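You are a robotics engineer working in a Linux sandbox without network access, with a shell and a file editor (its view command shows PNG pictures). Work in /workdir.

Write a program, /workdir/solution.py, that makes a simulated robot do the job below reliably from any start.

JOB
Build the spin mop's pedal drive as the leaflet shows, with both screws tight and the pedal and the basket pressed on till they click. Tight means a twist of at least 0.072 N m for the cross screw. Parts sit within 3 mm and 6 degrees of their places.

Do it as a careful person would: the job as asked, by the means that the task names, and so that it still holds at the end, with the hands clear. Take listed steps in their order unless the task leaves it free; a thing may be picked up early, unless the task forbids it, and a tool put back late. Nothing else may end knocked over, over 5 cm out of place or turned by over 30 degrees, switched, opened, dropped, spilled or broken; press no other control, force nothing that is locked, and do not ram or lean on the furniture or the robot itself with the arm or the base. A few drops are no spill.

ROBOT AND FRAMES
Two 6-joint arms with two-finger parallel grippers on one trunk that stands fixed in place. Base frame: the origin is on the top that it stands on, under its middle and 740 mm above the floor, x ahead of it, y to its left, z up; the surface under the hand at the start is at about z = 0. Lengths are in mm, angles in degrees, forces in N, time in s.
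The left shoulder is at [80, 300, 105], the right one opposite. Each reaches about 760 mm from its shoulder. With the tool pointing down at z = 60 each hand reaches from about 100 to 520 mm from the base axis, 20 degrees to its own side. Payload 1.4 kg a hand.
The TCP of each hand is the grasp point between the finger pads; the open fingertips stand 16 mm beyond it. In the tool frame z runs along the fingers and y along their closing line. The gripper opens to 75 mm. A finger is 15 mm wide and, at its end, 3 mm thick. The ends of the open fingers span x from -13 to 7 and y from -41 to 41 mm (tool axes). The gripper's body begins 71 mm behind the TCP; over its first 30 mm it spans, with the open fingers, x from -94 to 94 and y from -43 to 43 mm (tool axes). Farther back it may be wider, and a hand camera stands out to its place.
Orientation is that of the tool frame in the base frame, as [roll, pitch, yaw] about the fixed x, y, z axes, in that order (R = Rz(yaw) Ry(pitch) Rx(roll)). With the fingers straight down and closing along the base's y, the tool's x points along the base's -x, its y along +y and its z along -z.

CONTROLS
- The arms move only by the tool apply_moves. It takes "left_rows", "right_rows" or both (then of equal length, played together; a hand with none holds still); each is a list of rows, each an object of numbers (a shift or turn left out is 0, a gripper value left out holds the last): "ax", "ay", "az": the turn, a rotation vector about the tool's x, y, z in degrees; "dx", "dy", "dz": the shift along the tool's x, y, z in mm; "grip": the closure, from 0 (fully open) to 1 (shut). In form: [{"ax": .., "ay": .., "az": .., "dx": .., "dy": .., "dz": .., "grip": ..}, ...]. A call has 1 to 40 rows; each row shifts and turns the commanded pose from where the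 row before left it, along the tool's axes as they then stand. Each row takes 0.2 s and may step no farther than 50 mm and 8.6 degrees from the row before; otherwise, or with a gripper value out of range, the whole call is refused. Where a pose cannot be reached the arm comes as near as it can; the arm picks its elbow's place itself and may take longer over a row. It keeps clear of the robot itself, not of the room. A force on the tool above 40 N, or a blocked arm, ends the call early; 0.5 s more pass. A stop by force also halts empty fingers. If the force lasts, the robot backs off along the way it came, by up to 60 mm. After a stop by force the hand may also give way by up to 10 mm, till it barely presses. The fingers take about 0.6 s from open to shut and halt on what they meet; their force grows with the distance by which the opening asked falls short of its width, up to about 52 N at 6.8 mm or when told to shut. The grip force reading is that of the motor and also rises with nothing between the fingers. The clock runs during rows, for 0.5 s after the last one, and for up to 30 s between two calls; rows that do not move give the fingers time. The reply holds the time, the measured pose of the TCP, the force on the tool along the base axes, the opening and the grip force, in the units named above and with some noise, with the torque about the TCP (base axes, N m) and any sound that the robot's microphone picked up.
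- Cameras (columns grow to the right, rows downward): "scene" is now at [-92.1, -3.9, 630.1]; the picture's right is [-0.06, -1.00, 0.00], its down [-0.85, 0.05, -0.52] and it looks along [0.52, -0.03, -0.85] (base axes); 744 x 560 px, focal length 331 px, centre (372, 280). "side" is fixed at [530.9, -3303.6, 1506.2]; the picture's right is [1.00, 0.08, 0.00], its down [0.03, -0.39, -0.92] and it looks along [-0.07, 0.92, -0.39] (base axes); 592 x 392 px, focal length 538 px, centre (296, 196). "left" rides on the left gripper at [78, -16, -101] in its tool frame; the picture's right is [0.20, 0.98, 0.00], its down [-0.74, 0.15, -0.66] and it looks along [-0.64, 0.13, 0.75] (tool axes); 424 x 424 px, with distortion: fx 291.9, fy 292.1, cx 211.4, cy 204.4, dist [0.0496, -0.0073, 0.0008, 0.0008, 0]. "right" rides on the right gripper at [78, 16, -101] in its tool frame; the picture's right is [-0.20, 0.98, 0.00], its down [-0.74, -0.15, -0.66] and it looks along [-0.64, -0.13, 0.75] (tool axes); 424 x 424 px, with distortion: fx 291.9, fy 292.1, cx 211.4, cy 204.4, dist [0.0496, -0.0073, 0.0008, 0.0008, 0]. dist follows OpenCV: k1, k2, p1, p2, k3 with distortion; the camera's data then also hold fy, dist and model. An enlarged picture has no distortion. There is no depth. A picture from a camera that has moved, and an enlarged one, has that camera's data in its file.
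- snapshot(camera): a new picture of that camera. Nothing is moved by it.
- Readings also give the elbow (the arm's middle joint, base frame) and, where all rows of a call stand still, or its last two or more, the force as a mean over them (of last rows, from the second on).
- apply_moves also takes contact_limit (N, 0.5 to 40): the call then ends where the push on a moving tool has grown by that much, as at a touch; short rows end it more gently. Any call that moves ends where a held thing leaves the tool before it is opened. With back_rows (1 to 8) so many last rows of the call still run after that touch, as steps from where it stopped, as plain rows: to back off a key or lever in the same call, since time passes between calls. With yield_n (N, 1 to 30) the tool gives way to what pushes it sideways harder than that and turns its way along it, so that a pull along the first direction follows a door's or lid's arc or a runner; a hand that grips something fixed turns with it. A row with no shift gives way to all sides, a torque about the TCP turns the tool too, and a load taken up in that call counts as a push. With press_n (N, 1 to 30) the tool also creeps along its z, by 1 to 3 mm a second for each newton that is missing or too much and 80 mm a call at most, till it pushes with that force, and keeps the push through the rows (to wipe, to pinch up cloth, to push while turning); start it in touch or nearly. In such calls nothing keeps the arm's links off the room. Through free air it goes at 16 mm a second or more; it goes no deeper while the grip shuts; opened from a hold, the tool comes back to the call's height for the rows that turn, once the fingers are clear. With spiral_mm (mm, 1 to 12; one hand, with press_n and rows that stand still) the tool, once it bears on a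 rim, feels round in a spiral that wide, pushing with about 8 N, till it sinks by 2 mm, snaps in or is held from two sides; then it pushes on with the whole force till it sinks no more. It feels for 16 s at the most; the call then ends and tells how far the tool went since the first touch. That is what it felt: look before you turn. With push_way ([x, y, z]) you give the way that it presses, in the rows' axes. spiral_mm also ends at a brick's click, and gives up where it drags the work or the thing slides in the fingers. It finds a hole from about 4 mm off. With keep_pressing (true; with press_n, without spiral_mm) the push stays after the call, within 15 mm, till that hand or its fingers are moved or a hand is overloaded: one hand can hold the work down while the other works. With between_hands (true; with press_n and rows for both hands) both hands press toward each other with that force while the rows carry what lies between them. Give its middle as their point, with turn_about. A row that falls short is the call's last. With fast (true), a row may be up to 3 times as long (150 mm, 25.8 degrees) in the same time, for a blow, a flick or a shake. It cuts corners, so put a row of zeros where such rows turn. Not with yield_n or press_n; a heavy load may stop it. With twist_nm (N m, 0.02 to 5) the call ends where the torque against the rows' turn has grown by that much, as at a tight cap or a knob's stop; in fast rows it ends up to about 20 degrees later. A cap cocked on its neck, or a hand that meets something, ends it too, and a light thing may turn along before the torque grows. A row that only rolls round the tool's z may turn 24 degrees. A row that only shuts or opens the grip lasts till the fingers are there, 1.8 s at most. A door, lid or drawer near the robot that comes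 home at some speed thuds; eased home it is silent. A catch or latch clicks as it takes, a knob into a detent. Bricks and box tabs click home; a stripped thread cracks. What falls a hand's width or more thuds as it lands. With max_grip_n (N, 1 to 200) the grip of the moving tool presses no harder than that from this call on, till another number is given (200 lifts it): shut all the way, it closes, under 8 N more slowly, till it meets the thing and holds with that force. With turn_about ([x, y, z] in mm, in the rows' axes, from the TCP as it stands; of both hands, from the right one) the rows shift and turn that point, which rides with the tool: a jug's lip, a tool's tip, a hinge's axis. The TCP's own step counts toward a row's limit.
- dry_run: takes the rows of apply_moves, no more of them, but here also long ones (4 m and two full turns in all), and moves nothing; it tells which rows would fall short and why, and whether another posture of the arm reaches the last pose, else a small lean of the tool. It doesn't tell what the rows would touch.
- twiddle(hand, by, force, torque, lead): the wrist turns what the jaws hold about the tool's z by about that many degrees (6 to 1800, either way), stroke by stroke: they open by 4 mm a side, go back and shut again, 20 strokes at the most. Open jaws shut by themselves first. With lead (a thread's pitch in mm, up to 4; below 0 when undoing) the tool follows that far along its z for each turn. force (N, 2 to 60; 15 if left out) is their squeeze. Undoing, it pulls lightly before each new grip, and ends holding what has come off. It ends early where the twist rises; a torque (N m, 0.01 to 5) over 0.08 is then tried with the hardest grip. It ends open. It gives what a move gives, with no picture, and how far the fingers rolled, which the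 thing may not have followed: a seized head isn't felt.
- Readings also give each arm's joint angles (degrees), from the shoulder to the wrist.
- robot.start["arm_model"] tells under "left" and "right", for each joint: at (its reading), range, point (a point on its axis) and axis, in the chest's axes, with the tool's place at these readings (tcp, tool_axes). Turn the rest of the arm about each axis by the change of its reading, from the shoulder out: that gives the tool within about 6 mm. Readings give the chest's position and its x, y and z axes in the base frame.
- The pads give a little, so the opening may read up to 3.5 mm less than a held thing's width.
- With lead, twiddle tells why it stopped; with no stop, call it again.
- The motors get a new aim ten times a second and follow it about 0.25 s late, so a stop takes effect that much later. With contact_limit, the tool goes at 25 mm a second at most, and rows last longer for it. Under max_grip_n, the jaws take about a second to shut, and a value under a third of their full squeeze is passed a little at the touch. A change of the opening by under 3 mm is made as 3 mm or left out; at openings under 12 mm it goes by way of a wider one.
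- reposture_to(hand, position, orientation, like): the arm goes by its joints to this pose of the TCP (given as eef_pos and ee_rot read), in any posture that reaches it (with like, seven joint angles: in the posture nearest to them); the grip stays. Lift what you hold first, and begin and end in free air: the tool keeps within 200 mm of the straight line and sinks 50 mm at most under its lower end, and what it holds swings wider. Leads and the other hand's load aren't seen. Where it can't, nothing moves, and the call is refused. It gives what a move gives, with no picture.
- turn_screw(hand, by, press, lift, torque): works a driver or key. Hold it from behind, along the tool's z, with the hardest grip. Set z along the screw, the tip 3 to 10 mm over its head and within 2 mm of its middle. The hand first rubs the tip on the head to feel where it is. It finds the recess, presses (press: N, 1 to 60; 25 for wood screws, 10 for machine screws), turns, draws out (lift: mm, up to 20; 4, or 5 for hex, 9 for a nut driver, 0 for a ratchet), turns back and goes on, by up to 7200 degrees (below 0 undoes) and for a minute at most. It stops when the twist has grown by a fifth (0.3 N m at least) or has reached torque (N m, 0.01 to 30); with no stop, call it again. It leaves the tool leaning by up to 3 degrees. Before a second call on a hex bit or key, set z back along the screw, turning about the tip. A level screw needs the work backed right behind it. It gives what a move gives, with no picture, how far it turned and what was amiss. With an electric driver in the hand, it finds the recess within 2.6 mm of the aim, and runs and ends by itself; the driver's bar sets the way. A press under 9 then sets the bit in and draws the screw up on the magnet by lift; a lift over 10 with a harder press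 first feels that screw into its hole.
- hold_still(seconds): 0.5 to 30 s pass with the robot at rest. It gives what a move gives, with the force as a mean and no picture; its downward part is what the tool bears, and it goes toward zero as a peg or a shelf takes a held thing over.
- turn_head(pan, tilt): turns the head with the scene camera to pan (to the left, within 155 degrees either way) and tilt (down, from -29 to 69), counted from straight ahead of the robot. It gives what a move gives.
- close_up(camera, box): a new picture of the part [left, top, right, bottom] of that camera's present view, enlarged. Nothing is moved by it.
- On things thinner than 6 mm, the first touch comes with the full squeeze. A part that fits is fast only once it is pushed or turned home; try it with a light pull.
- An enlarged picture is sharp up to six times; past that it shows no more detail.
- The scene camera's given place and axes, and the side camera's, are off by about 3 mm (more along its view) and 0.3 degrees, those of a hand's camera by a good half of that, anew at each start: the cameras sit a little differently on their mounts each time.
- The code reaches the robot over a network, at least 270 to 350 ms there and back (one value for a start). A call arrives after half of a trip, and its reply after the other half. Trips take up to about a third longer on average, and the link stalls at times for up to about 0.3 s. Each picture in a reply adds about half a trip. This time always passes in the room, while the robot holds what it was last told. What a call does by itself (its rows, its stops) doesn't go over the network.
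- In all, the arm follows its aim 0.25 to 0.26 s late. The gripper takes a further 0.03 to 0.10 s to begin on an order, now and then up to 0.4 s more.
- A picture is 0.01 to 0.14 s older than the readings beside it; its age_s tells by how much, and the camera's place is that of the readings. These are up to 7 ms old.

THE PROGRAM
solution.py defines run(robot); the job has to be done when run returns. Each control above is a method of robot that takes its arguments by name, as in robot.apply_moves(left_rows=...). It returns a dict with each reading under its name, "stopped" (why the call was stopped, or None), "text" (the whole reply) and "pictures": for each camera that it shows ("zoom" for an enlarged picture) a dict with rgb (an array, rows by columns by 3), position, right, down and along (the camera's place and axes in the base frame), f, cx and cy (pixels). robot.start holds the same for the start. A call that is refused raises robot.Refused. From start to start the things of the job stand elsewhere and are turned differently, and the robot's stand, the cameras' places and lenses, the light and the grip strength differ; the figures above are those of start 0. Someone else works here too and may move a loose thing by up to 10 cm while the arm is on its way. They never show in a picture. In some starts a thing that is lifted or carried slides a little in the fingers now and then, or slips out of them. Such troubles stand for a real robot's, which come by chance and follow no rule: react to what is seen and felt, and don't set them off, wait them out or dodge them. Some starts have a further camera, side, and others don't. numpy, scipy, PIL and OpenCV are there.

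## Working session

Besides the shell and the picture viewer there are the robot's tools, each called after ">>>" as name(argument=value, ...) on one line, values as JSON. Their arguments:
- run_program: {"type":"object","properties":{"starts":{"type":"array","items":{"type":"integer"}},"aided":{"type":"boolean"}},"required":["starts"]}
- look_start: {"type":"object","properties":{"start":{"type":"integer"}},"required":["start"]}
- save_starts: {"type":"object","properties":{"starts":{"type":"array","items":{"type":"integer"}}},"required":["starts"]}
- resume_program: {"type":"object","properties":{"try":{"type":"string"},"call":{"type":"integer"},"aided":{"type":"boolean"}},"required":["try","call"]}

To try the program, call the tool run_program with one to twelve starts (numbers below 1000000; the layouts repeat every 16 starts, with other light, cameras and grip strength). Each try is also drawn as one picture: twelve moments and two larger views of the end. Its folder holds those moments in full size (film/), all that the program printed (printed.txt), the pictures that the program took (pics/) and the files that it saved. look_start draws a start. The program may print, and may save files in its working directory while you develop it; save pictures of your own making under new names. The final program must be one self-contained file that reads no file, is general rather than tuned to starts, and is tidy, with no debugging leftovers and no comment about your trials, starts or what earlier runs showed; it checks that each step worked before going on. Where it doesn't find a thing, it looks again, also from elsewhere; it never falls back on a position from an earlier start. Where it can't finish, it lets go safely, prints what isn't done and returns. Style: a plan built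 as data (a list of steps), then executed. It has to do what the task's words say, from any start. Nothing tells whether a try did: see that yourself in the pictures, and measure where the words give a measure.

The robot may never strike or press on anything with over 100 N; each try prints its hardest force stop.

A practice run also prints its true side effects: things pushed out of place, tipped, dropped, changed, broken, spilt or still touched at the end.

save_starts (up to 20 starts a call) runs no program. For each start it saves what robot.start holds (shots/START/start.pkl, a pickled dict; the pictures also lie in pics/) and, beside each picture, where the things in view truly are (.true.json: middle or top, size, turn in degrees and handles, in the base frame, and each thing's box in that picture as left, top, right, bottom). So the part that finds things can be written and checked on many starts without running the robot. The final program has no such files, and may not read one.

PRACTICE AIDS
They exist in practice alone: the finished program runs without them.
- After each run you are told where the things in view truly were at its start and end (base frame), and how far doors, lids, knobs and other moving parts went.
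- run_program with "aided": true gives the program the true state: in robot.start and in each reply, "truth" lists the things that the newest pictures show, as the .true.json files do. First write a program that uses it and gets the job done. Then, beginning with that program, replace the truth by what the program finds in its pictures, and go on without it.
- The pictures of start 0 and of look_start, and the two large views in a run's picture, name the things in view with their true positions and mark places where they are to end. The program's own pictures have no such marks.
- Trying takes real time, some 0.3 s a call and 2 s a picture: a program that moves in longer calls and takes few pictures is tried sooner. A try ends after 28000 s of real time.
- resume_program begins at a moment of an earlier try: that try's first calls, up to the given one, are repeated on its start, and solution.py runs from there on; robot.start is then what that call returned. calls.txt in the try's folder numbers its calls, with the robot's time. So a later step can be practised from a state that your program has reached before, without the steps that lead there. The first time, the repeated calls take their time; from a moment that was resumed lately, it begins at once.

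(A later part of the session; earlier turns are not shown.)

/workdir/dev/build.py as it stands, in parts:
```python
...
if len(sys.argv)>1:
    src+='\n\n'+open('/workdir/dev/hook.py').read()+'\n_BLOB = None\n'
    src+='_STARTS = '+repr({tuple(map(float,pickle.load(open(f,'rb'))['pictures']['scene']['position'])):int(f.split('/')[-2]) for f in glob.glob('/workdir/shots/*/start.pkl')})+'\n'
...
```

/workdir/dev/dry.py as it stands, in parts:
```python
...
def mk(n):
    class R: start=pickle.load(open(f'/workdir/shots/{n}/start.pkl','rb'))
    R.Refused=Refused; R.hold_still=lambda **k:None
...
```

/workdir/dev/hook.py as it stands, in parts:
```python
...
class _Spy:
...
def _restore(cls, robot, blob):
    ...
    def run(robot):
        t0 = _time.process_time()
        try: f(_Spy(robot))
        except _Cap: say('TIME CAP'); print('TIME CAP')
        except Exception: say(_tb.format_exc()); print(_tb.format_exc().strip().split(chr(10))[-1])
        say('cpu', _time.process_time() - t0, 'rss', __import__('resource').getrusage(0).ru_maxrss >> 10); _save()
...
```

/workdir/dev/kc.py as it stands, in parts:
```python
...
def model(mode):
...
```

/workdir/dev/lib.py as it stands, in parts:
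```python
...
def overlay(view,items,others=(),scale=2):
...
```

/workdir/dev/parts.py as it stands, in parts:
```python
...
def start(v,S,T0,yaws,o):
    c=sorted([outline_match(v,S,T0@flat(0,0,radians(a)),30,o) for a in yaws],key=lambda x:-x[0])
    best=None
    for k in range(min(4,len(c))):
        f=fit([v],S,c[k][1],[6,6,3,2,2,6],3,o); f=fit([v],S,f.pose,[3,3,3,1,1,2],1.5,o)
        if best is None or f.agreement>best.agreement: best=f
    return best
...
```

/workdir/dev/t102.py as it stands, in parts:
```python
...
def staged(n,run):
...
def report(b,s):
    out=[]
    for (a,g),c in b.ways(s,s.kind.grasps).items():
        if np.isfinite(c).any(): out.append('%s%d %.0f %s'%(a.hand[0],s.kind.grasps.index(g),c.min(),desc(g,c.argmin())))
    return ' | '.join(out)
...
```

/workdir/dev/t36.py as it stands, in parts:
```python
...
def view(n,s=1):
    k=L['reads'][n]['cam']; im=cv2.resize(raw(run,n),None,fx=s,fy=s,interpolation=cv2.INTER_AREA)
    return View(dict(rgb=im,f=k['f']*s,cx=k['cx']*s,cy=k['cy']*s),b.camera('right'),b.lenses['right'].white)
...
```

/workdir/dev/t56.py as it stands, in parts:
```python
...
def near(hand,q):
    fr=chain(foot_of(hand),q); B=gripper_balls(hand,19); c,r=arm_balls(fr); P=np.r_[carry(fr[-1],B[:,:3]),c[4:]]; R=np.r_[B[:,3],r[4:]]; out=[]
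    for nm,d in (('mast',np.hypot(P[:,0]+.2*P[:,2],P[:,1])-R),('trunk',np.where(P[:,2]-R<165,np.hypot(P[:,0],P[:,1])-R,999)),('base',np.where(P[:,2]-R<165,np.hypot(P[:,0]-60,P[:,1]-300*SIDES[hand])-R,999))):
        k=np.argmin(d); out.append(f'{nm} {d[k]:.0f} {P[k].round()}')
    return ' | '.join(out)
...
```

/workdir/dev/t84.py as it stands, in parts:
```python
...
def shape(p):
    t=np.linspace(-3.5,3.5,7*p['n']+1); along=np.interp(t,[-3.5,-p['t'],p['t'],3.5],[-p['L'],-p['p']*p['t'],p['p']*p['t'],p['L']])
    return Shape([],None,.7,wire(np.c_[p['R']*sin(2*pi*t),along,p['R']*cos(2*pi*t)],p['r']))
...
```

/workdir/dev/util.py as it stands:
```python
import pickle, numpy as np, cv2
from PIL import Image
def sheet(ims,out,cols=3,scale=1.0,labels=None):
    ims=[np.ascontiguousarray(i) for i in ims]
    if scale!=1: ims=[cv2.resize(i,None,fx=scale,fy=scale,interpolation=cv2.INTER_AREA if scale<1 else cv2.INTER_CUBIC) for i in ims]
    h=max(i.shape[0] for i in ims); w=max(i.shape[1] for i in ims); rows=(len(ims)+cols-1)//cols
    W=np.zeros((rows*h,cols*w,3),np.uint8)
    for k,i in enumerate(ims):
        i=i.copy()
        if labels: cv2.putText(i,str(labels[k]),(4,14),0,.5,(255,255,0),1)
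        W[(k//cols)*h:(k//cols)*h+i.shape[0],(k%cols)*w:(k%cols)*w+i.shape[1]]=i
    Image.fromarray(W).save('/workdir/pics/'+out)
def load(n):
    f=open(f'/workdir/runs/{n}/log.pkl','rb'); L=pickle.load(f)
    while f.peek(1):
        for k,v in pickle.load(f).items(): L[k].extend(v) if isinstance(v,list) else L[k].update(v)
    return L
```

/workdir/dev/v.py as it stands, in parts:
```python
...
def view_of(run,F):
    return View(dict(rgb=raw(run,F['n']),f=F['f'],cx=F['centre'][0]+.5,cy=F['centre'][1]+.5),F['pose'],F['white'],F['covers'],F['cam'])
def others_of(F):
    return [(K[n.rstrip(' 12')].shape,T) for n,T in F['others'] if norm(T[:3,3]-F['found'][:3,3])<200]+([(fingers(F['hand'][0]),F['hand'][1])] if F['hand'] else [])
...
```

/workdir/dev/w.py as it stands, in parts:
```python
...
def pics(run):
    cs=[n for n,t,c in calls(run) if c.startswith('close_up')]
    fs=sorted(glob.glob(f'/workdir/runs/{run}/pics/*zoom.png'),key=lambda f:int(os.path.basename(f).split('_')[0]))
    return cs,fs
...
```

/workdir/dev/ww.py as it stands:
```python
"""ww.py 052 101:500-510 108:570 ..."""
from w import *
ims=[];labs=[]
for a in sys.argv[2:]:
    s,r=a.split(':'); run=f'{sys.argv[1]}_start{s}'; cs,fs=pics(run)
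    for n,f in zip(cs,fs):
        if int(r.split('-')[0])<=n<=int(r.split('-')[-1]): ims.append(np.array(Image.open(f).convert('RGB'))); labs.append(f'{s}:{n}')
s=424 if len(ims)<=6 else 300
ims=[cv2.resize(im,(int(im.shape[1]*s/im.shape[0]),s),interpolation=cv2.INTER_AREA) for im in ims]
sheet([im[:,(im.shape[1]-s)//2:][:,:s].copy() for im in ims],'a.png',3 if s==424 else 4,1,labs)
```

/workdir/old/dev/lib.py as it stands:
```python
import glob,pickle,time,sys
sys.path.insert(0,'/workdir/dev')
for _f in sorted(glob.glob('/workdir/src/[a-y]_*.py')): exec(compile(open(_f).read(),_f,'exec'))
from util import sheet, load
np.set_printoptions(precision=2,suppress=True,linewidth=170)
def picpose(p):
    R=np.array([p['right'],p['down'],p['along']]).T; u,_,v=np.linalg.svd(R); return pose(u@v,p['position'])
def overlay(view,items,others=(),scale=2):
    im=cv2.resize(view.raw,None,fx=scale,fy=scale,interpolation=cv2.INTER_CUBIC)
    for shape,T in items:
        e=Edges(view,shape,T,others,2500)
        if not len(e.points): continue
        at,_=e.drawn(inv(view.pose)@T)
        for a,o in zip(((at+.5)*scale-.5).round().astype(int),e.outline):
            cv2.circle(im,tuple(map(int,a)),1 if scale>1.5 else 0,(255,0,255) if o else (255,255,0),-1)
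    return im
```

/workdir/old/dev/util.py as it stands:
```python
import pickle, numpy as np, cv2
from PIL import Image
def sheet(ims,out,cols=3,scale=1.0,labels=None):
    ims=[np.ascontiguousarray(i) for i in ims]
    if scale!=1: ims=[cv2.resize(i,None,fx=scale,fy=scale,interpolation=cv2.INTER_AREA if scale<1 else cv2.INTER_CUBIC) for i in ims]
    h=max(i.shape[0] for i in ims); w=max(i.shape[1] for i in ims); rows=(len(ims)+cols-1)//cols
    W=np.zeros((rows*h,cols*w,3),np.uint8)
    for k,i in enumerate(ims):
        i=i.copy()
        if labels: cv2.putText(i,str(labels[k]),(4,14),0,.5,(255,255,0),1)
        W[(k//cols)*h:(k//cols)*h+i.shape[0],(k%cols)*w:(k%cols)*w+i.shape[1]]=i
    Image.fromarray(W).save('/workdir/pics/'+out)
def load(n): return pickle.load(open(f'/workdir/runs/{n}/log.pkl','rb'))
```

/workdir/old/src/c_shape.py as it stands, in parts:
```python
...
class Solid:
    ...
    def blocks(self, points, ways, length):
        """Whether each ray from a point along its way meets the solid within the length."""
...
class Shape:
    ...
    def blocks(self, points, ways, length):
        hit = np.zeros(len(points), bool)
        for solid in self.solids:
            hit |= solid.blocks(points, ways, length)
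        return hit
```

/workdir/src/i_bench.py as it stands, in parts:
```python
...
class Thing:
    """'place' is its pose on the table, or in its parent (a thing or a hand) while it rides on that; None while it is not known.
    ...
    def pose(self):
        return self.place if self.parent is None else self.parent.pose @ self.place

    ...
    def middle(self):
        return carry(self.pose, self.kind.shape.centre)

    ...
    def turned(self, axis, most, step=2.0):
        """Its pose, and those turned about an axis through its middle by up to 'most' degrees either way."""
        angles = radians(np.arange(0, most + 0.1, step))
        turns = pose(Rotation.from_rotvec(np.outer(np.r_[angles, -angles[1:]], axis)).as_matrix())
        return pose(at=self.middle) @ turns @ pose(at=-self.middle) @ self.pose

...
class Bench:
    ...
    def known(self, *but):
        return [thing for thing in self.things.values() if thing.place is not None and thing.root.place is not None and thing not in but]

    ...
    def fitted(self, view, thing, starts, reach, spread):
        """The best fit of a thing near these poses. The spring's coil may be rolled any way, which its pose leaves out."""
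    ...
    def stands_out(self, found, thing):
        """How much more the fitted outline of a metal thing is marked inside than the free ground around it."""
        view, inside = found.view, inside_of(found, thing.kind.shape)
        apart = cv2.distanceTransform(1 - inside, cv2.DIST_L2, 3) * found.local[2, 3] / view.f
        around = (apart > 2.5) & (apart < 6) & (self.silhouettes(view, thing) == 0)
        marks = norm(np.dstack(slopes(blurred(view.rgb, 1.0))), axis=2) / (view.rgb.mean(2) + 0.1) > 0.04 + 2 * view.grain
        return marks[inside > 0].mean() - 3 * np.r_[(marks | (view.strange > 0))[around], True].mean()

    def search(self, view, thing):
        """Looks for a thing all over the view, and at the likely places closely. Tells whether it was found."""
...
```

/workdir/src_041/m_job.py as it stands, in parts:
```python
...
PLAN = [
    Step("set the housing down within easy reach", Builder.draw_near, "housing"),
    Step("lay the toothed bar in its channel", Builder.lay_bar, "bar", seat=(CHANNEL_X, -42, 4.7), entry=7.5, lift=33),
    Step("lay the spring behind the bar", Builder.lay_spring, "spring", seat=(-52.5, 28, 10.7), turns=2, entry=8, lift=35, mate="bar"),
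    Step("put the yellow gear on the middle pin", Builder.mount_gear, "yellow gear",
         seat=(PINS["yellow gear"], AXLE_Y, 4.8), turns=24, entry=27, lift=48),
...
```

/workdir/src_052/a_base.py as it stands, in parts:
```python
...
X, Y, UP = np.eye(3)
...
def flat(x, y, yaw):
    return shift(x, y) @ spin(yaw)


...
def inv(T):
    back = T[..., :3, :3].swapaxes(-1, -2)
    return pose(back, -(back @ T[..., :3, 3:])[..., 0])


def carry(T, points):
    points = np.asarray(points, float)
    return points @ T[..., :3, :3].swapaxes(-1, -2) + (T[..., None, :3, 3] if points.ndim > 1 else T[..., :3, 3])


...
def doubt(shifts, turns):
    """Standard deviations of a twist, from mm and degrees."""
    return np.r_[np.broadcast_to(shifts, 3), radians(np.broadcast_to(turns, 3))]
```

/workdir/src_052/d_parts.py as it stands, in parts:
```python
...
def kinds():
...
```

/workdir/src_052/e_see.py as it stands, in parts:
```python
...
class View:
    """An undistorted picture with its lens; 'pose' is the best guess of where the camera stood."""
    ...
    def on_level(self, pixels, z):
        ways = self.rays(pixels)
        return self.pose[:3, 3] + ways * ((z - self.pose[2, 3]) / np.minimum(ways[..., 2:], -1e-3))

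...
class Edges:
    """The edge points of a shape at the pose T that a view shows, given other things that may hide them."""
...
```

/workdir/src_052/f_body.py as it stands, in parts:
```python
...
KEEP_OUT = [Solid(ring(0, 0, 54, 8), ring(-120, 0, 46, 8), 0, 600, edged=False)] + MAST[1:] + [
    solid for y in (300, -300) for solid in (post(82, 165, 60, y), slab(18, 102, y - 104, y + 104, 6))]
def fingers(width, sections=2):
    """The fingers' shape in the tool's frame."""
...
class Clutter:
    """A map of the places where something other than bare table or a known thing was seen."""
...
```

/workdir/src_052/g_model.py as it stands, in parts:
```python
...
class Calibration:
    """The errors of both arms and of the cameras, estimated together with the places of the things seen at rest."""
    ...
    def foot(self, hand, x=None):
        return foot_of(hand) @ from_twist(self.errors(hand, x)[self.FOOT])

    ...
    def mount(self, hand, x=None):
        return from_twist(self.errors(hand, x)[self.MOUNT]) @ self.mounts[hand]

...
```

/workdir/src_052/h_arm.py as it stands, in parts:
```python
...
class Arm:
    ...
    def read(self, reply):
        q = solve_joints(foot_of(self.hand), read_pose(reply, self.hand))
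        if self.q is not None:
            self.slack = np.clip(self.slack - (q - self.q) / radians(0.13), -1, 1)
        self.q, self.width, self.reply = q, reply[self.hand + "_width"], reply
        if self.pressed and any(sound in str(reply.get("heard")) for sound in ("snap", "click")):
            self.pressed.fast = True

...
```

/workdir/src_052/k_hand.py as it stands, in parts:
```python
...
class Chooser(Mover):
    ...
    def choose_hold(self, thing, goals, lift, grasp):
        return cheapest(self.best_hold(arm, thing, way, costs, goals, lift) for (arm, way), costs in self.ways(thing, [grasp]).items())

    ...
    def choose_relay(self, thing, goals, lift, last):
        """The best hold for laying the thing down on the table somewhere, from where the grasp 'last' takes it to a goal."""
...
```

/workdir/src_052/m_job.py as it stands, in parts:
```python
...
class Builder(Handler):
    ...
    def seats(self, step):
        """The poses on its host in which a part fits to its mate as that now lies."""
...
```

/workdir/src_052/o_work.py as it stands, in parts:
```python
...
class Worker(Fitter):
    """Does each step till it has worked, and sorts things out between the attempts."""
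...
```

```bash
cd /workdir; bash dev/lg.sh 049_start59 405 440 all | cut -c1-170; cat > dev/t103.py <<'E'
from t102 import *
def full(b,s,st):
    goals=b.things['cover'].pose@b.seats(st); g=s.kind.grasps[0]
    return '%.0f/%.0f'%(b.choose_hold(s,goals,st.lift,g).cost,b.choose_relay(s,goals,st.lift,g).cost)
if __name__=='__main__':
    t0=time.time()
    b=staged(11,'049_start59'); s=b.things['screw 1']; print(full(b,s,PLAN[7]))
    L=load('049_start59'); print(L.keys())
    for F in L['fits']:
        if F['name']=='screw 1' and 400<F['n']<445 and F['hand']: print(F['n'],F['found'][:3,3].round(),F['found'][:3,2].round(2),'tool',F['hand'][1][:3,3].round(),F['hand'][1][:3,0].round(2),F['hand'][1][:3,1].round(2),F['hand'][1][:3,2].round(2))
    print(time.time()-t0)
E
timeout 100 python dev/t103.py; grep -n "def bring" -A16 src/m_job.py; timeout 20 python dev/w.py 052_start107 -c 395 514 | cut -c1-90 | tail -32; cat runs/052_start107/printed.txt | tail -11 | cut -c1-120
```

```text
[406 623s] sunk -3 [ 0.8 -1.1 1.7 -1. -1.3 1.2] [-2.6 0.8 4.8]
[410 629s] sunk -3 [ 1.6 0.6 0.4 -1.5 -1.5 -1.5] [-2. 1.2 4.9]
[418 640s] fit left cover 0.96/0.95 sh0.92 d [ 0.5 -0.5 0.6] r [ 0.2 -0.1 -1.3]
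[418 640s] under 0.96 12.62 13.19 0.15
[418 640s] === STATE 7 screw 1 wall 21.7
[418 640s] screw 1 direct inf relay 21.14
[424 652s] fit right screw 1 0.63/0.67 sh1.00 d [ 2.5 -0. 1.3] r [-4.4 1.8 3.7]
[424 652s] fit right screw 1 0.63/0.68 sh1.00 d [0.1 0.3 1.1] r [-2.9 1.5 0. ]
[424 652s] fit right screw 1 0.64/0.65 sh1.00 d [ 2.5 -0.1 1. ] r [-3.8 -0.9 4.4]
[426 655s] fit right screw 1 0.58/0.60 sh1.00 d [-0.2 -1.6 -3.5] r [-2.3 0.4 2.5]
[426 655s] fit right screw 1 0.55/0.59 sh1.00 d [ 0. -0.1 -0.1] r [-0.5 0.3 0.1]
[426 655s] fit right screw 1 0.58/0.60 sh1.00 d [-0.2 -1.6 -3.5] r [-2.3 0.4 2.5]
[427 655s] fit right screw 1 0.66/0.66 sh1.00 d [ 0. -0. 0.1] r [-7.3 -0.9 3.5]
[427 655s] fit right screw 1 0.66/0.65 sh1.00 d [0. 0. 0.1] r [-0.6 -1.5 0.5]
[427 655s] fit right screw 1 0.66/0.66 sh1.00 d [ 0. -0. 0.1] r [-7.3 -0.9 3.5]
[429 661s] settled after 2
[437 672s] pick miss [0.47 0.48 0.59]
[438 673s] closed 7.3
[440 675s] fit right screw 1 (held) 0.70/0.67 sh0.69 d [ 1.3 0.1 -1.3] r [-0.5 1.1 2.9]
  (made up screw 1 )
  (made up screw 2 )
7/17
dict_keys(['fits', 'calls', 'states', 'truth', 'pics', 'reads'])
424 [ 182. -316.    3.] [ 0.02 -0.97  0.25] tool [ 190. -338.   54.] [-0.33  0.93  0.16] [ 0.92  0.36 -0.18] [-0.22  0.09 -0.97]
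424 [ 182. -316.    3.] [ 0.02 -0.95  0.3 ] tool [ 190. -338.   54.] [-0.33  0.93  0.16] [ 0.92  0.36 -0.18] [-0.22  0.09 -0.97]
424 [ 182. -316.    2.] [ 0.02 -0.97  0.24] tool [ 190. -338.   54.] [-0.33  0.93  0.16] [ 0.92  0.36 -0.18] [-0.22  0.09 -0.97]
426 [ 181. -318.   -2.] [ 0.01 -0.98  0.21] tool [ 196. -338.   34.] [-0.38  0.92  0.06] [ 0.92  0.38 -0.08] [-0.09  0.03 -1.  ]
426 [ 181. -318.   -2.] [ 0.01 -0.98  0.22] tool [ 196. -338.   34.] [-0.38  0.92  0.06] [ 0.92  0.38 -0.08] [-0.09  0.03 -1.  ]
426 [ 181. -318.   -2.] [ 0.01 -0.98  0.21] tool [ 196. -338.   34.] [-0.38  0.92  0.06] [ 0.92  0.38 -0.08] [-0.09  0.03 -1.  ]
427 [ 181. -316.    1.] [ 0.02 -0.95  0.3 ] tool [ 196. -338.   34.] [-0.38  0.92  0.06] [ 0.92  0.38 -0.08] [-0.09  0.03 -1.  ]
427 [ 181. -316.    1.] [ 0.02 -0.95  0.31] tool [ 196. -338.   34.] [-0.38  0.92  0.06] [ 0.92  0.38 -0.08] [-0.09  0.03 -1.  ]
427 [ 181. -316.    1.] [ 0.02 -0.95  0.3 ] tool [ 196. -338.   34.] [-0.38  0.92  0.06] [ 0.92  0.38 -0.08] [-0.09  0.03 -1.  ]
440 [ 181. -315.   28.] [-0.06 -0.98  0.18] tool [ 184. -332.   43.] [-0.37  0.91  0.2 ] [ 0.89  0.4  -0.2 ] [-0.26  0.1  -0.96]
443 [ 256. -187.   39.] [0.19 0.97 0.18] tool [ 255. -172.   59.] [ 0.27 -0.94  0.19] [-0.94 -0.3  -0.16] [ 0.21 -0.14 -0.97]
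444 [ 256. -188.   39.] [0.19 0.97 0.18] tool [ 255. -172.   59.] [ 0.27 -0.94  0.19] [-0.94 -0.3  -0.16] [ 0.21 -0.14 -0.97]
1.7102742195129395
205:    def bring(self, step):
206-        """Fetches the part and holds it over its seat. Gives the arm."""
207-        thing, host = self.things[step.part], self.things[step.host]
208-        if step.mate and thing.parent is not host:
209-            self.inspect(self.things[step.mate], 42 * (step.part == "basket"))
210-        hold = self.fetch(thing, host.pose @ self.seats(step), step.lift, step.grasp or thing.kind.grasps[0])
211-        arm, seat = hold.arm, inv(host.pose) @ hold.goal
212-        tool = hold.goal @ inv(thing.place)
213-        self.travel(arm, self.peephole(arm, host.root, raised(tool, step.lift)), then=ALL_ROUND @ tool)
214-        self.see_load(arm)
215-        self.see(arm, host.root, 8)
216-        if norm(thing.pose[:2, 3] - hold.goal[:2, 3]) > 20:
217-            arm.line(raised(host.pose @ seat, step.lift) @ inv(thing.place))
218-        say(step.part, arm.hand, 'tilt', degrees(lean_of(arm.pose @ pose(DOWN))), 'q', degrees(arm.q).round())
219-        return arm
220-
221-    def line_up(self, arm, step, height, nudge=(0, 0)):
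148 148

395 576s P[331, 304, 168] f299 d a 
398 583s P[335, -11, 236] f299 
399 583s P[335, -11, 236] f352 a a a a a a a a a a a a a a a a a a r d a 
421 622s P[163, 210, 213] f363 d a r d a 
427 633s P[179, -368, 173] f1353 a 
429 636s P[180, -334, 149] f1712 a a a a a a a a a a a a h r a r d a 
448 663s P[181, -368, 175] f1388 
449 664s P[181, -368, 175] f818 h r a d a 
455 675s P[-90, -13, 633] f584 
456 675s P[-90, -13, 633] f584 
457 676s P[-90, -13, 633] f584 
458 676s P[-90, -13, 633] f584 
459 676s P[-90, -13, 633] f1699 
460 677s P[-90, -13, 633] f1751 
461 678s P[-90, -13, 633] f1695 
462 679s P[-90, -13, 633] f1751 
463 679s P[-90, -13, 633] f1750 
464 680s P[-90, -13, 633] f1750 h r d a 
469 693s P[215, 10, 174] f304 a 
471 696s P[219, 18, 146] f299 a a a a a a a a a a a 
483 714s P[194, 10, 165] f299 h h h r d a r d a 
493 735s P[132, 30, 192] f346 a 
495 738s P[139, 30, 164] f322 a a a a a a a a a a a a a 
509 758s P[134, 28, 186] f331 h h r d a
Done: put the cover on.
Trying to stand screw 1 in its hole: the fingers missed the screw 1.
Trying to stand screw 1 in its hole: the screw 1 is not where it was seen.
Trying to stand screw 1 in its hole: no hand can bring the screw 1 to its place.
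Trying to stand screw 1 in its hole: no hand can bring the screw 1 to its place.
Trying to stand screw 1 in its hole: no hand can bring the screw 1 to its place.
Trying to stand screw 1 in its hole: no hand can bring the screw 1 to its place.
Trying to stand screw 1 in its hole: no hand can bring the screw 1 to its place.
Trying to stand screw 1 in its hole: no hand can bring the screw 1 to its place.
Giving up: 8 attempts have failed.
Not done: stand screw 1 in its hole; stand screw 2 in its hole; run screw 1 down; run screw 2 down; tighten screw 1; tig
```

```bash
cd /workdir; grep -n "states" -B1 -A6 dev/hook.py 2>/dev/null | head -40 || true; ls dev | tr '\n' ' ' | cut -c1-900; grep -ln "'states'\|\"states\"" dev/*.py
```

```text
4-class _Dev:
5:    n = 0; t = 0; fits = []; calls = []; states = {}; log = None; truth = []; pics = {}; reads = {}; last = None; cap = 1e9; wall = 1e9; t0 = _time.time()
6-class _Cap(BaseException): pass
7-def say(*a):
8-    if _Dev.log is None: _Dev.log = open('log.txt', 'w')
9-    print(f'[{_Dev.n} {_Dev.t:.0f}s]', *a, file=_Dev.log, flush=True)
10-class _Spy:
11-    def __init__(s, robot): s._r, s.start, s.Refused = robot, robot.start, robot.Refused
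--
55-    plain = lambda o, *skip: {k: v for k, v in vars(o).items() if k not in skip}
56:    _Dev.states[label] = _pk.dumps(dict(n=_Dev.n, model=plain(b.model, 'sightings'), sightings=[vars(s) for s in b.model.sightings], clutter=np.packbits(b.clutter.taken),
57-        arms={h: dict(plain(a, 'robot', 'model', 'load', 'reply', 'grasp', 'pressed'), load=a.load and a.load.name, grasp=a.grasp and (a.grasp.width,a.grasp.centre,a.grasp.force)) for h, a in b.arms.items()},
58-        things={k: dict(plain(t, 'kind', 'parent'), parent=key(t.parent), lie=t.kind.lie) for k, t in b.things.items()},
59-        lenses={k: dict(f=v.f, cx=v.centre[0] + .5, cy=v.centre[1] + .5, size=v.size, white=v.white) for k, v in b.lenses.items()},
60-        rest=plain(b, 'robot', 'model', 'clutter', 'arms', 'things', 'lenses', 'plan', 'body')))
61-    say('=== STATE', label, 'wall', round((_time.time() - _Dev.t0) / 60, 1))
62-def _restore(cls, robot, blob):
--
74-def _save():
75:    _pk.dump(dict(fits=_Dev.fits, calls=_Dev.calls, states=_Dev.states, truth=_Dev.truth, pics=_Dev.pics, reads=_Dev.reads), open('log.pkl', 'ab'))
76:    for k in ('fits', 'calls', 'states', 'truth', 'pics', 'reads'): getattr(_Dev, k).clear()
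77-def _guard(f):
78-    def run(robot):
79-        t0 = _time.process_time()
80-        try: f(_Spy(robot))
81-        except _Cap: say('TIME CAP'); print('TIME CAP')
82-        except Exception: say(_tb.format_exc()); print(_tb.format_exc().strip().split(chr(10))[-1])
ba.py bp.py build.py c.py cal.pkl cal.py d1.txt d2.txt drv.pkl drvx.npy dry.py dry.sh dry2.py e1.py e2.py e3.py e4.py e5.py e6.py ed1.py ed2.py ed3.py ed4.py ed5.py ed6.py ed7.py fit64.npy fr.py geo.py hook.py kc.py kc2.py kin0.py lg.sh lib.py m1.py m10.py m11.py m12.py m13.py m14.py m15.py m16.py m17.py m18.py m19.py m2.py m3.py m4.py m5.py m6.py m7.py m8.py m9.py mem.py parts.pkl parts.py parts2.pkl parts2.py parts3.pkl parts3.py plan.py poses.pkl poses2.pkl probe.npz rt.py s1.py s2.py s3.py s4.py s5.py s6.py s7.py s8.py simtest.py springs.pkl st11.pkl sub.py t1.py t10.py t100.py t101.py t102.py t103.py t11.py t12.py t13.py t14.py t15.py t16.py t17.py t18.py t19.py t2.py t20.py t22.py t23.py t24.py t25.py t26.py t3.py t30.py t31.py t32.py t33.py t34.py t35.py t36.py t37.py t4.py t40.py t41.py t42.py t43.py t44.py t45.py t46.py t47.py t48.py t5.py t50.py t51.py t52.py t53.py t54.py t55.
dev/build.py
dev/ed3.py
dev/hook.py
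dev/lib.py
dev/t58.py
dev/t6.py
dev/t90.py
```

```bash
cd /workdir; sed -n 62,73p dev/hook.py | cut -c1-260; cat > dev/t104.py <<'E'
from t103 import *
import pickle as _pk
src=open('/workdir/dev/hook.py').read(); exec(src[src.index('def _restore'):src.index('def _save')])
def state(run,label):
    n=int(run.split('start')[1])%16
    class R: start=pickle.load(open(f'/workdir/shots/{n}/start.pkl','rb'))
    R.Refused=Refused; R.hold_still=lambda **k:None
    L=load(run); k=[k for k in L['states'] if str(k).startswith(label)][0]
    b=_restore(lambda r,*a:Worker(r,PLAN),R,L['states'][k]); b.rows=0
    for a in b.arms.values(): a.b=b
    return b
if __name__=='__main__':
    b=state('049_start59','7'); s=b.things['screw 1']
    print(s.middle,s.pose[:3,2],report(b,s),full(b,s,PLAN[7]),[len(a.banned) for a in b.arms.values()], b.model.foot('right')[:3,3])
    c=b.clutter.cells[b.clutter.taken]; near=c[norm(c[:,:2]-s.middle[:2],axis=1)<110]; print(len(near),near[::max(1,len(near)//20),:2].tolist())
    print([(t.name,t.middle.round()) for t in b.known() if not t.parent])
    b.clutter=Clutter(); print('no clutter',report(b,s),full(b,s,PLAN[7]))
E
timeout 100 python dev/t104.py
```

```text
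def _restore(cls, robot, blob):
    S = _pk.loads(blob); b = cls.__new__(cls); b.robot = robot; _Dev.n = S['n']
    b.model = Calibration.__new__(Calibration); vars(b.model).update(S['model']); b.model.sightings = [Sighting(**s) for s in S['sightings']]
    b.clutter = Clutter(); b.clutter.taken = np.unpackbits(S['clutter'])[:b.clutter.taken.size].reshape(Clutter.SIZE) > 0
    b.clutter.apart = cv2.distanceTransform((~b.clutter.taken).astype(np.uint8), cv2.DIST_L2, 5).clip(0, 250) * Clutter.CELL
    b.lenses = {k: View(dict(v, rgb=np.zeros((*v['size'][::-1], 3), np.uint8)), np.eye(4), v['white']) for k, v in S['lenses'].items()}
    table = kinds(); b.things = {k: Thing(k, table[k.rstrip(' 12')]) for k in S['things']}; b.arms = {}
    for h, a in S['arms'].items():
        arm = b.arms[h] = Arm(robot, h, b.model); vars(arm).update(a); arm.load = b.things.get(a['load']); arm.grasp = a.get('grasp') and Grasp((a['grasp']+(None,))[1], 0, a['grasp'][0], ())
    for k, t in S['things'].items():
        vars(b.things[k]).update(t); b.things[k].kind.lie = t.get('lie', b.things[k].kind.lie); p = t['parent']; b.things[k].parent = p and (b.arms if p[0] == 'arm' else b.things)[p[1]]
    vars(b).update(S['rest']); b.plan = PLAN; b.body = Obstacles([(KEEP_OUT, np.eye(4))], ((), ()), Clutter()); return bTraceback (most recent call last):
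  File "/workdir/dev/t104.py", line 13, in <module>
    b=state('049_start59','7'); s=b.things['screw 1']
  File "/workdir/dev/t104.py", line 9, in state
    b=_restore(lambda r,*a:Worker(r,PLAN),R,L['states'][k]); b.rows=0
  File "<string>", line 2, in _restore
TypeError: function.__new__(X): X is not a type object (function)
```

```bash
cd /workdir; sed -i 's/_restore(lambda r,\*a:Worker(r,PLAN),/_restore(Worker,/; s/^import pickle as _pk/import pickle as _pk\nclass _Dev: pass/' dev/t104.py; timeout 100 python dev/t104.py
```

```text
[ 179.72 -324.92    3.6 ] [-0.05 -0.98  0.17] r1 7 (-70, 25, -10) | r2 12 (-70, 25, -6) inf/21 [0, 0] [  73.51 -304.02   -5.93]
8 [[172.0, -384.0], [180.0, -388.0], [184.0, -392.0], [184.0, -388.0], [188.0, -392.0], [192.0, -396.0], [192.0, -392.0], [196.0, -392.0]]
[('leaflet', array([592.,  60., 132.])), ('cover', array([257., 115.,  32.])), ('basket', array([ 442., -439.,   31.])), ('pedal', array([ 232., -284.,   13.])), ('screwdriver', array([ 193., -131.,   11.])), ('block', array([ 269., -435.,    6.])), ('rest', array([331.,  28.,   4.])), ('screw 1', array([ 180., -325.,    4.])), ('screw 2', array([ 521., -221.,    4.]))]
no clutter r0 4 (-46, 0, 0) | r1 4 (-50, 0, 0) | r2 11 (-60, 25, 0) 8/18
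```

```bash
cd /workdir; cat > dev/t105.py <<'E'
from t104 import *
from util import sheet
ims=[];labs=[];S={}
for d in sorted(glob.glob('/workdir/runs/049_*')):
    run=d.split('/')[-1]; L=load(run); ks=[k for k in L['states'] if str(k).startswith('7')]
    lab='7' if ks else '1'
    b=state(run,lab); S[run]=L['states']
    im=np.full((*Clutter.SIZE,3),255,np.uint8)
    for t in b.known():
        for blk in t.kind.blocks[:1 if t.name=='leaflet' else None]:
            p=((carry(t.pose,blk.corners)[:,:2]-Clutter.CORNER)/4)[:,::-1]; cv2.fillConvexPoly(im,cv2.convexHull(p.round().astype(np.int32)),(0,0,255) if 'screw ' in t.name else (150,200,150))
    for s in KEEP_OUT:
        p=((s.corners[:,:2]-Clutter.CORNER)/4)[:,::-1]; cv2.fillConvexPoly(im,cv2.convexHull(p.round().astype(np.int32)),(200,200,200))
    im[b.clutter.taken]=(255,0,0); im[cv2.morphologyEx(b.clutter.taken.astype(np.uint8),cv2.MORPH_OPEN,np.ones((4,4)))>0]=(60,0,0)
    ims.append(im[20:260,60:390][::-1,::-1].copy()); labs.append(run[-2:])
pickle.dump(S,open('/workdir/dev/states49.pkl','wb'))
sheet(ims,'a.png',4,1,labs)
E
time timeout 100 python dev/t105.py
```

```text
real	0m4.048s
user	0m3.299s
sys	0m0.540s
```

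View /workdir/pics/a.png

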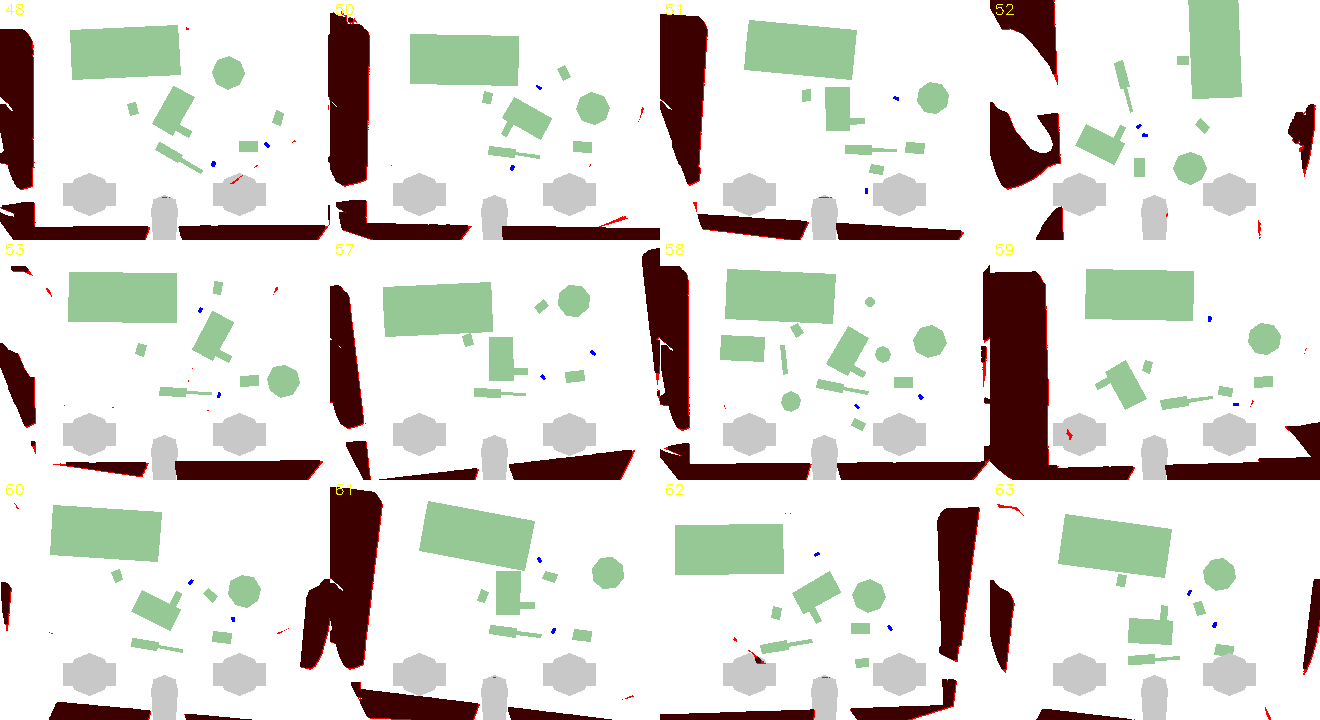

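```bash
cd /workdir; grep -n "set_fingers\|put(None)" src/m_job.py src/n_screw.py; grep -n "kind.grasps" src/m_job.py src/n_screw.py | cut -c1-170; cat > dev/t106.py <<'E'
from lib import *
import w, json
from PIL import Image
K=kinds()
def vw(run,n,white=None):
    cs,fs=w.pics(run); f=dict(zip(cs,fs))[n]; j=json.load(open(f[:-3]+'json')); j['rgb']=np.array(Image.open(f).convert('RGB'))
    R=np.array([j['right'],j['down'],j['along']]).T; U,_,V=np.linalg.svd(R)
    return View(j,pose(U@V,j['position']),white,(),'scene' if j['position'][2]>500 else 'right')
class B(Bench):
    def __init__(s): pass
    def hiding(s,view,thing,at): return s.o
    def silhouettes(s,view,*b): return np.zeros(view.raw.shape[:2],np.uint8)
b=B(); M=Calibration(pickle.load(open('/workdir/shots/5/start.pkl','rb'))).mount('right')
if __name__=='__main__':
  for run,n,reach in (('052_start101',494,12),('052_start101',495,30),('052_start101',497,4),('052_start101',518,12),('052_start101',519,30),('052_start108',595,12)):
    try: v=vw(run,n)
    except KeyError: continue
    b.o=[(fingers(19.2),v.pose@inv(M))]; p=v.on_level(v.size/2,3.6)
    for yaw in (24,204):
        t=Thing('screw 1',K['screw'],flat(*p[:2],radians(yaw))@K['screw'].lie); spread = doubt(max(2, reach / 3), [0.12 * reach + 0.5] * 2 + [3])
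        fs=[b.fitted(v,t,t.turned(UP,.25*reach),reach,spread),b.fitted(v,t,t.turned(UP,12,3),reach+10,spread)]
        print(n,p.round(),yaw,'exp %.2f'%Edges(v,t.kind.shape,t.pose,b.o).share,['m%.2f sh%.2f d%.0f'%(f.merit,f.share,norm(f.pose[:3,3]-t.pose[:3,3])) for f in fs])
  v=vw('052_start101',538); b.o=[]; p=v.on_level(v.size/2,3.6); t=Thing('screw 1',K['screw'])
  f=b.fitted(v,t,flat(*p[:2],np.linspace(0,2*pi,25,endpoint=False))@K['screw'].lie,4,doubt([3,3,1.5],[.6,.6,4])); print(538,p,f.merit,f.share,b.stands_out(f,t),f.pose[:3,2])
E
timeout 60 python dev/t106.py; timeout 20 python dev/ww.py 052 101:492-500 101:518-522 101:538 >/dev/null; grep -h "TROUBLE" runs/04[3-9]_*/log.txt runs/05[01]_*/log.txt | grep -i "slip\|left\b.*tool\|stopped" | cut -c1-150 | sed 's/^\[[^]]*\]//' | sort | uniq -c
```

```text
src/m_job.py:349:        arm.set_fingers(7)
src/n_screw.py:106:            arm.set_fingers(0, arm.grasp.force)
src/m_job.py:59:        grasp = step.grasp or thing.kind.grasps[0]
src/m_job.py:100:            hold = self.choose_hold(housing, sites[k][None], 40, housing.kind.grasps[0])
src/m_job.py:104:        hold = self.fetch(housing, sites[order[:5]], 40, housing.kind.grasps[0])
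src/m_job.py:118:        grasps = work.kind.grasps if work.name == "cover" else [Grasp((*at, 31.5), 3.5, 12, ANY_WAY, force=52) for at in POSTS]
src/m_job.py:210:        hold = self.fetch(thing, host.pose @ self.seats(step), step.lift, step.grasp or thing.kind.grasps[0])
src/m_job.py:274:        hold = self.choose_hold(spring, housing.pose @ shift(*way) @ spring.place[None], 10, spring.kind.grasps[0])
src/m_job.py:288:        across, endwise = (self.choose_hold(spring, housing.pose @ self.seats(step), step.lift, grasp) for grasp in spring.kind.grasps)
src/m_job.py:290:            step = replace(step, seat=np.add(step.seat, [0, 0, 4]), entry=step.entry - 4, grasp=spring.kind.grasps[1])
src/n_screw.py:218:        grasp = driver.kind.grasps[0]
src/n_screw.py:246:        hold = self.fetch(tool, spots[room >= min(room.max(), 20)], 40, tool.kind.grasps[-1])
494 [ 550. -144.    4.] 24 exp 1.00 ['m0.19 sh1.00 d11', 'm0.33 sh0.36 d20']
494 [ 550. -144.    4.] 204 exp 1.00 ['m0.15 sh1.00 d6', 'm0.52 sh0.22 d27']
495 [ 550. -144.    4.] 24 exp 1.00 ['m0.24 sh0.67 d21', 'm0.24 sh0.67 d21']
495 [ 550. -144.    4.] 204 exp 1.00 ['m0.35 sh0.50 d35', 'm0.33 sh0.51 d35']
518 [ 549. -145.    4.] 24 exp 1.00 ['m0.17 sh1.00 d4', 'm0.53 sh0.34 d32']
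518 [ 549. -145.    4.] 204 exp 1.00 ['m0.12 sh1.00 d3', 'm0.29 sh0.61 d42']
519 [ 549. -145.    4.] 24 exp 1.00 ['m0.29 sh0.95 d58', 'm0.30 sh1.00 d35']
519 [ 549. -145.    4.] 204 exp 1.00 ['m0.42 sh0.59 d52', 'm0.38 sh0.57 d79']
595 [ 431. -102.    4.] 24 exp 1.00 ['m0.15 sh1.00 d15', 'm0.40 sh0.30 d33']
595 [ 431. -102.    4.] 204 exp 1.00 ['m0.11 sh1.00 d2', 'm0.24 sh0.58 d31']
538 [ 608.91 -138.62    3.6 ] 0.6828967642526964 1.0 0.38803517295113626 [-0.99 -0.04  0.16]
      2  TROUBLE the bar has slipped from the fingers 
      1  TROUBLE the left arm was stopped: stopped in row 1 (left hand): the held thing left the tool; the commanded pose is now the measured one
      1  TROUBLE the left arm was stopped: stopped in row 20 (left hand): the held thing left the tool; the commanded pose is now the measured one 
      1  TROUBLE the left arm was stopped: stopped in row 4 (left hand): the held thing left the tool; the commanded pose is now the measured one 
      2  TROUBLE the left arm was stopped: stopped in row 5 (left hand): the held thing left the tool; the commanded pose is now the measured one 
      2  TROUBLE the left arm was stopped: stopped in row 6 (left hand): the held thing left the tool; the commanded pose is now the measured one 
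      1  TROUBLE the left arm was stopped: stopped in row 8 (left hand): the held thing left the tool; the commanded pose is now the measured one 
      3  TROUBLE the right arm was stopped: out of reach
      1  TROUBLE the right arm was stopped: stopped in row 3 (right hand): the held thing left the tool; the commanded pose is now the measured one 
      1  TROUBLE the right arm was stopped: stopped in row 5 (right hand): the held thing left the tool; the commanded pose is now the measured one 
      2  TROUBLE the right arm was stopped: stopped in row 6 (right hand): the held thing left the tool; the commanded pose is now the measured on
      2  TROUBLE the right arm was stopped: stopped in row 6 (right hand): the held thing left the tool; the commanded pose is now the measured one 
      3  TROUBLE the right arm was stopped: too near the body 
      3  TROUBLE the screw 1 has slipped from the fingers 
      5  TROUBLE the spring has slipped from the fingers 
```

View /workdir/pics/a.png

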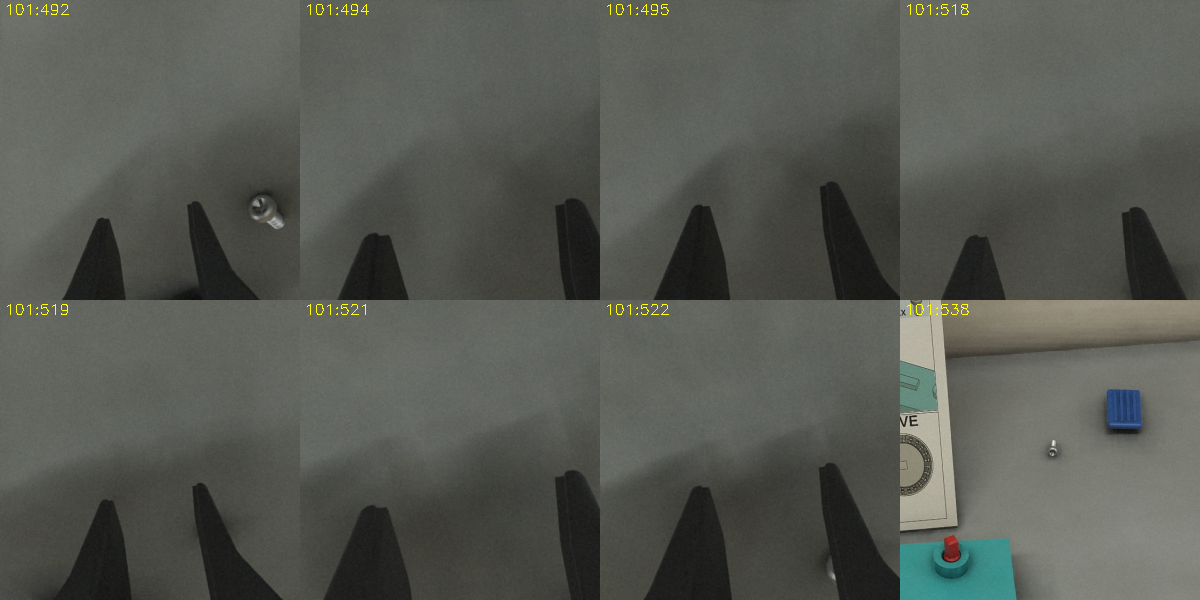

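```bash
cd /workdir; sed -n 11,30p dev/hook.py | cut -c1-250; python - <<'E'
import glob,re,collections,numpy as np
M={}
for f in sorted(glob.glob('runs/04[3-9]_*/log.txt')+glob.glob('runs/05[01]_*/log.txt')):
    for l in open(f):
        m=re.search(r'\[(\d+) .*fit (left|right) screw \d +([\d.]+)/([\d.]+) sh([\d.]+)',l)
        if m and float(m[5])>.4: k=(f,m[1]); M[k]=max(M.get(k,0),(float(m[3])+float(m[4]))/2)
print(sorted(collections.Counter(int(v*25)*4 for v in M.values()).items()))
print([(k[0][5:-8],k[1],round(v,2)) for k,v in M.items() if .44<v<.6])
E
grep -l "held thing left\|has slipped" runs/04[7-9]_*/log.txt runs/05[01]_*/log.txt | tr '\n' ' '
```

```text
    def __init__(s, robot): s._r, s.start, s.Refused = robot, robot.start, robot.Refused
    def __getattr__(s, name):
        def call(**k):
            if _Dev.t > _Dev.cap or _time.time() - _Dev.t0 > 60 * _Dev.wall: raise _Cap()
            if len(_Dev.pics) > 20: _save()
            r = getattr(s._r, name)(**k); _Dev.n += 1; _Dev.t = r.get('t', _Dev.t)
            if name == 'dry_run':
                if 'every row' not in r['text']: say('  dry', r['text'][:200])
            elif name != 'close_up':
                _Dev.calls.append((_Dev.n, name, {a: b for a, b in k.items() if 'rows' not in a}, {a: b for a, b in r.items() if a not in ('pictures', 'truth')}))
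                odd = {a: b for a, b in r.items() if b and a not in ('t', 'text', 'pictures', 'truth', 'stops so far') and not a.startswith(('left_', 'right_', 'chest', 'head')) and 'allow a turn' not in a}
                if odd: say('  reply', name, odd)
            else:
                r['pictures']['zoom']['n'] = _Dev.n; _Dev.pics[_Dev.n] = cv2.imencode('.jpg', r['pictures']['zoom']['rgb'], [cv2.IMWRITE_JPEG_QUALITY, 93, cv2.IMWRITE_JPEG_SAMPLING_FACTOR, cv2.IMWRITE_JPEG_SAMPLING_FACTOR_444])[1]
                if 'truth' in r: _Dev.truth.append((_Dev.n, r['truth'])); _Dev.last = r['truth']
                _Dev.reads[_Dev.n] = dict({a: b for a, b in r.items() if a not in ('pictures', 'truth')}, cam={a: b for a, b in r['pictures']['zoom'].items() if a != 'rgb'})
            return r
        return call
_view_init = View.__init__
def _vi(self, picture, *a, **k):
[(4, 1), (8, 3), (16, 3), (20, 12), (24, 10), (28, 4), (32, 13), (36, 17), (40, 16), (44, 19), (48, 13), (52, 10), (56, 17), (60, 19), (64, 27), (68, 31), (72, 44), (76, 63), (80, 90), (84, 106), (88, 82), (92, 43), (96, 10)]
[('043_start0', '108', 0.47), ('043_start0', '109', 0.46), ('043_start0', '121', 0.57), ('043_start0', '127', 0.46), ('043_start0', '129', 0.47), ('043_start0', '143', 0.5), ('043_start0', '144', 0.54), ('043_start0', '391', 0.55), ('043_start14', '222', 0.5), ('043_start2', '278', 0.47), ('044_start0', '83', 0.45), ('044_start0', '104', 0.45), ('044_start0', '105', 0.48), ('045_start0', '233', 0.59), ('045_start1', '188', 0.59), ('045_start3', '81', 0.52), ('045_start3', '203', 0.58), ('048_start32', '100', 0.47), ('048_start32', '128', 0.47), ('048_start32', '129', 0.48), ('048_start32', '994', 0.59), ('048_start32', '999', 0.51), ('048_start32', '1073', 0.51), ('048_start34', '1016', 0.46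), ('048_start34', '1017', 0.52), ('048_start35', '871', 0.46), ('048_start38', '496', 0.54), ('048_start39', '96', 0.53), ('048_start39', '130', 0.54), ('048_start39', '616', 0.49), ('048_start42', '135', 0.51), ('048_start42', '181', 0.47), ('048_start42', '803', 0.46), ('048_start42', '896', 0.52), ('048_start42', '954', 0.48), ('048_start42', '1086', 0.51), ('048_start42', '1096', 0.55), ('048_start46', '591', 0.48), ('048_start46', '670', 0.45), ('048_start46', '675', 0.47), ('048_start46', '680', 0.46), ('049_start48', '523', 0.59), ('049_start51', '595', 0.57), ('049_start51', '602', 0.59), ('049_start59', '426', 0.59), ('049_start59', '456', 0.55), ('049_start59', '457', 0.58), ('049_start59', '476', 0.58), ('049_start59', '549', 0.59), ('049_start59', '552', 0.54), ('049_start59', '553', 0.59), ('049_start62', '609', 0.47), ('049_start62', '610', 0.59), ('049_start63', '850', 0.59), ('049_start63', '853', 0.59), ('049_start63', '865', 0.59), ('050_start10', '630', 0.45), ('051_start8', '271', 0.55)]
runs/048_start32/log.txt runs/048_start33/log.txt runs/048_start34/log.txt runs/048_start40/log.txt runs/048_start43/log.txt runs/049_start57/log.txt runs/049_start60/log.txt runs/049_start63/log.txt runs/050_start10/log.txt runs/050_start11/log.txt runs/050_start3/log.txt runs/050_start5/log.txt runs/050_start6/log.txt runs/050_start7/log.txt runs/050_start8/log.txt runs/050_start9/log.txt runs/051_start10/log.txt runs/051_start12/log.txt runs/051_start8/log.txt 
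```

```bash
cd /workdir; cat > dev/t107.py <<'E'
from v import *
ims=[];labs=[]
for run,ns in (('049_start59',(426,456,457,476,552,553)),('049_start62',(609,610)),('049_start63',(850,)),('049_start51',(595,)),('048_start38',(496,)),('051_start8',(271,))):
    L=load(run)
    for n in ns:
        F=[F for F in L['fits'] if F['n']==n and 'screw ' in F['name']][0]
        ims.append(cv2.resize(overlay(view_of(run,F),[(K['screw'].shape,F['found'])],others_of(F),1)[62:362,62:362],(300,300))); labs.append(f'{run[-2:]}:{n}')
sheet(ims,'a.png',4,1,labs)
for run in ('048_start32','048_start33','048_start34','048_start40','048_start43','049_start57','049_start60','049_start63'):
    L=load(run); C={c[0]:c for c in L['calls']}
    for l in open(f'/workdir/runs/{run}/log.txt'):
        m=re.match(r'\[(\d+) .*TROUBLE (.*(thing left|slipped))',l)
        if m: n=int(m[1]); print(run,n,m[2][:28],[(C[k][1][:4],C[k][3]['left_width'],C[k][3]['right_width']) for k in range(n-1,n+3) if k in C])
E
timeout 60 python dev/t107.py
```

```text
048_start32 243 the right arm was stopped: s [('appl', 0.0, 4.8), ('appl', 0.0, 0.0), ('hold', 0.0, 0.0), ('repo', 0.0, 0.0)]
048_start33 817 the left arm was stopped: st [('appl', 0.0, 12.7), ('hold', 0.0, 12.7), ('repo', 0.0, 12.7)]
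048_start34 1858 the right arm was stopped: s [('appl', 32.2, 0.0), ('hold', 32.2, 0.0), ('repo', 32.2, 0.0)]
048_start40 367 the left arm was stopped: st [('appl', 27.0, 20.1), ('appl', 0.0, 20.1), ('hold', 0.0, 20.1), ('repo', 0.0, 20.1)]
048_start43 1127 the right arm was stopped: s [('appl', 12.6, 32.5), ('appl', 12.6, 0.0), ('hold', 12.6, 0.0), ('repo', 12.6, 0.0)]
049_start57 423 the right arm was stopped: s [('appl', 15.3, 0.0), ('hold', 15.3, 0.0), ('repo', 15.3, 0.0)]
049_start60 115 the left arm was stopped: st [('appl', 0.0, 30.3), ('hold', 0.0, 30.3), ('repo', 0.0, 30.3)]
049_start60 373 the left arm was stopped: st [('appl', 0.0, 16.6), ('hold', 0.0, 16.6), ('repo', 0.0, 16.6)]
049_start63 319 the left arm was stopped: st [('appl', 0.0, 20.4), ('hold', 0.0, 20.4)]
049_start63 348 the right arm was stopped: s [('appl', 0.0, 14.0), ('appl', 0.0, 0.0), ('hold', 0.0, 0.0), ('repo', 0.0, 0.0)]
```

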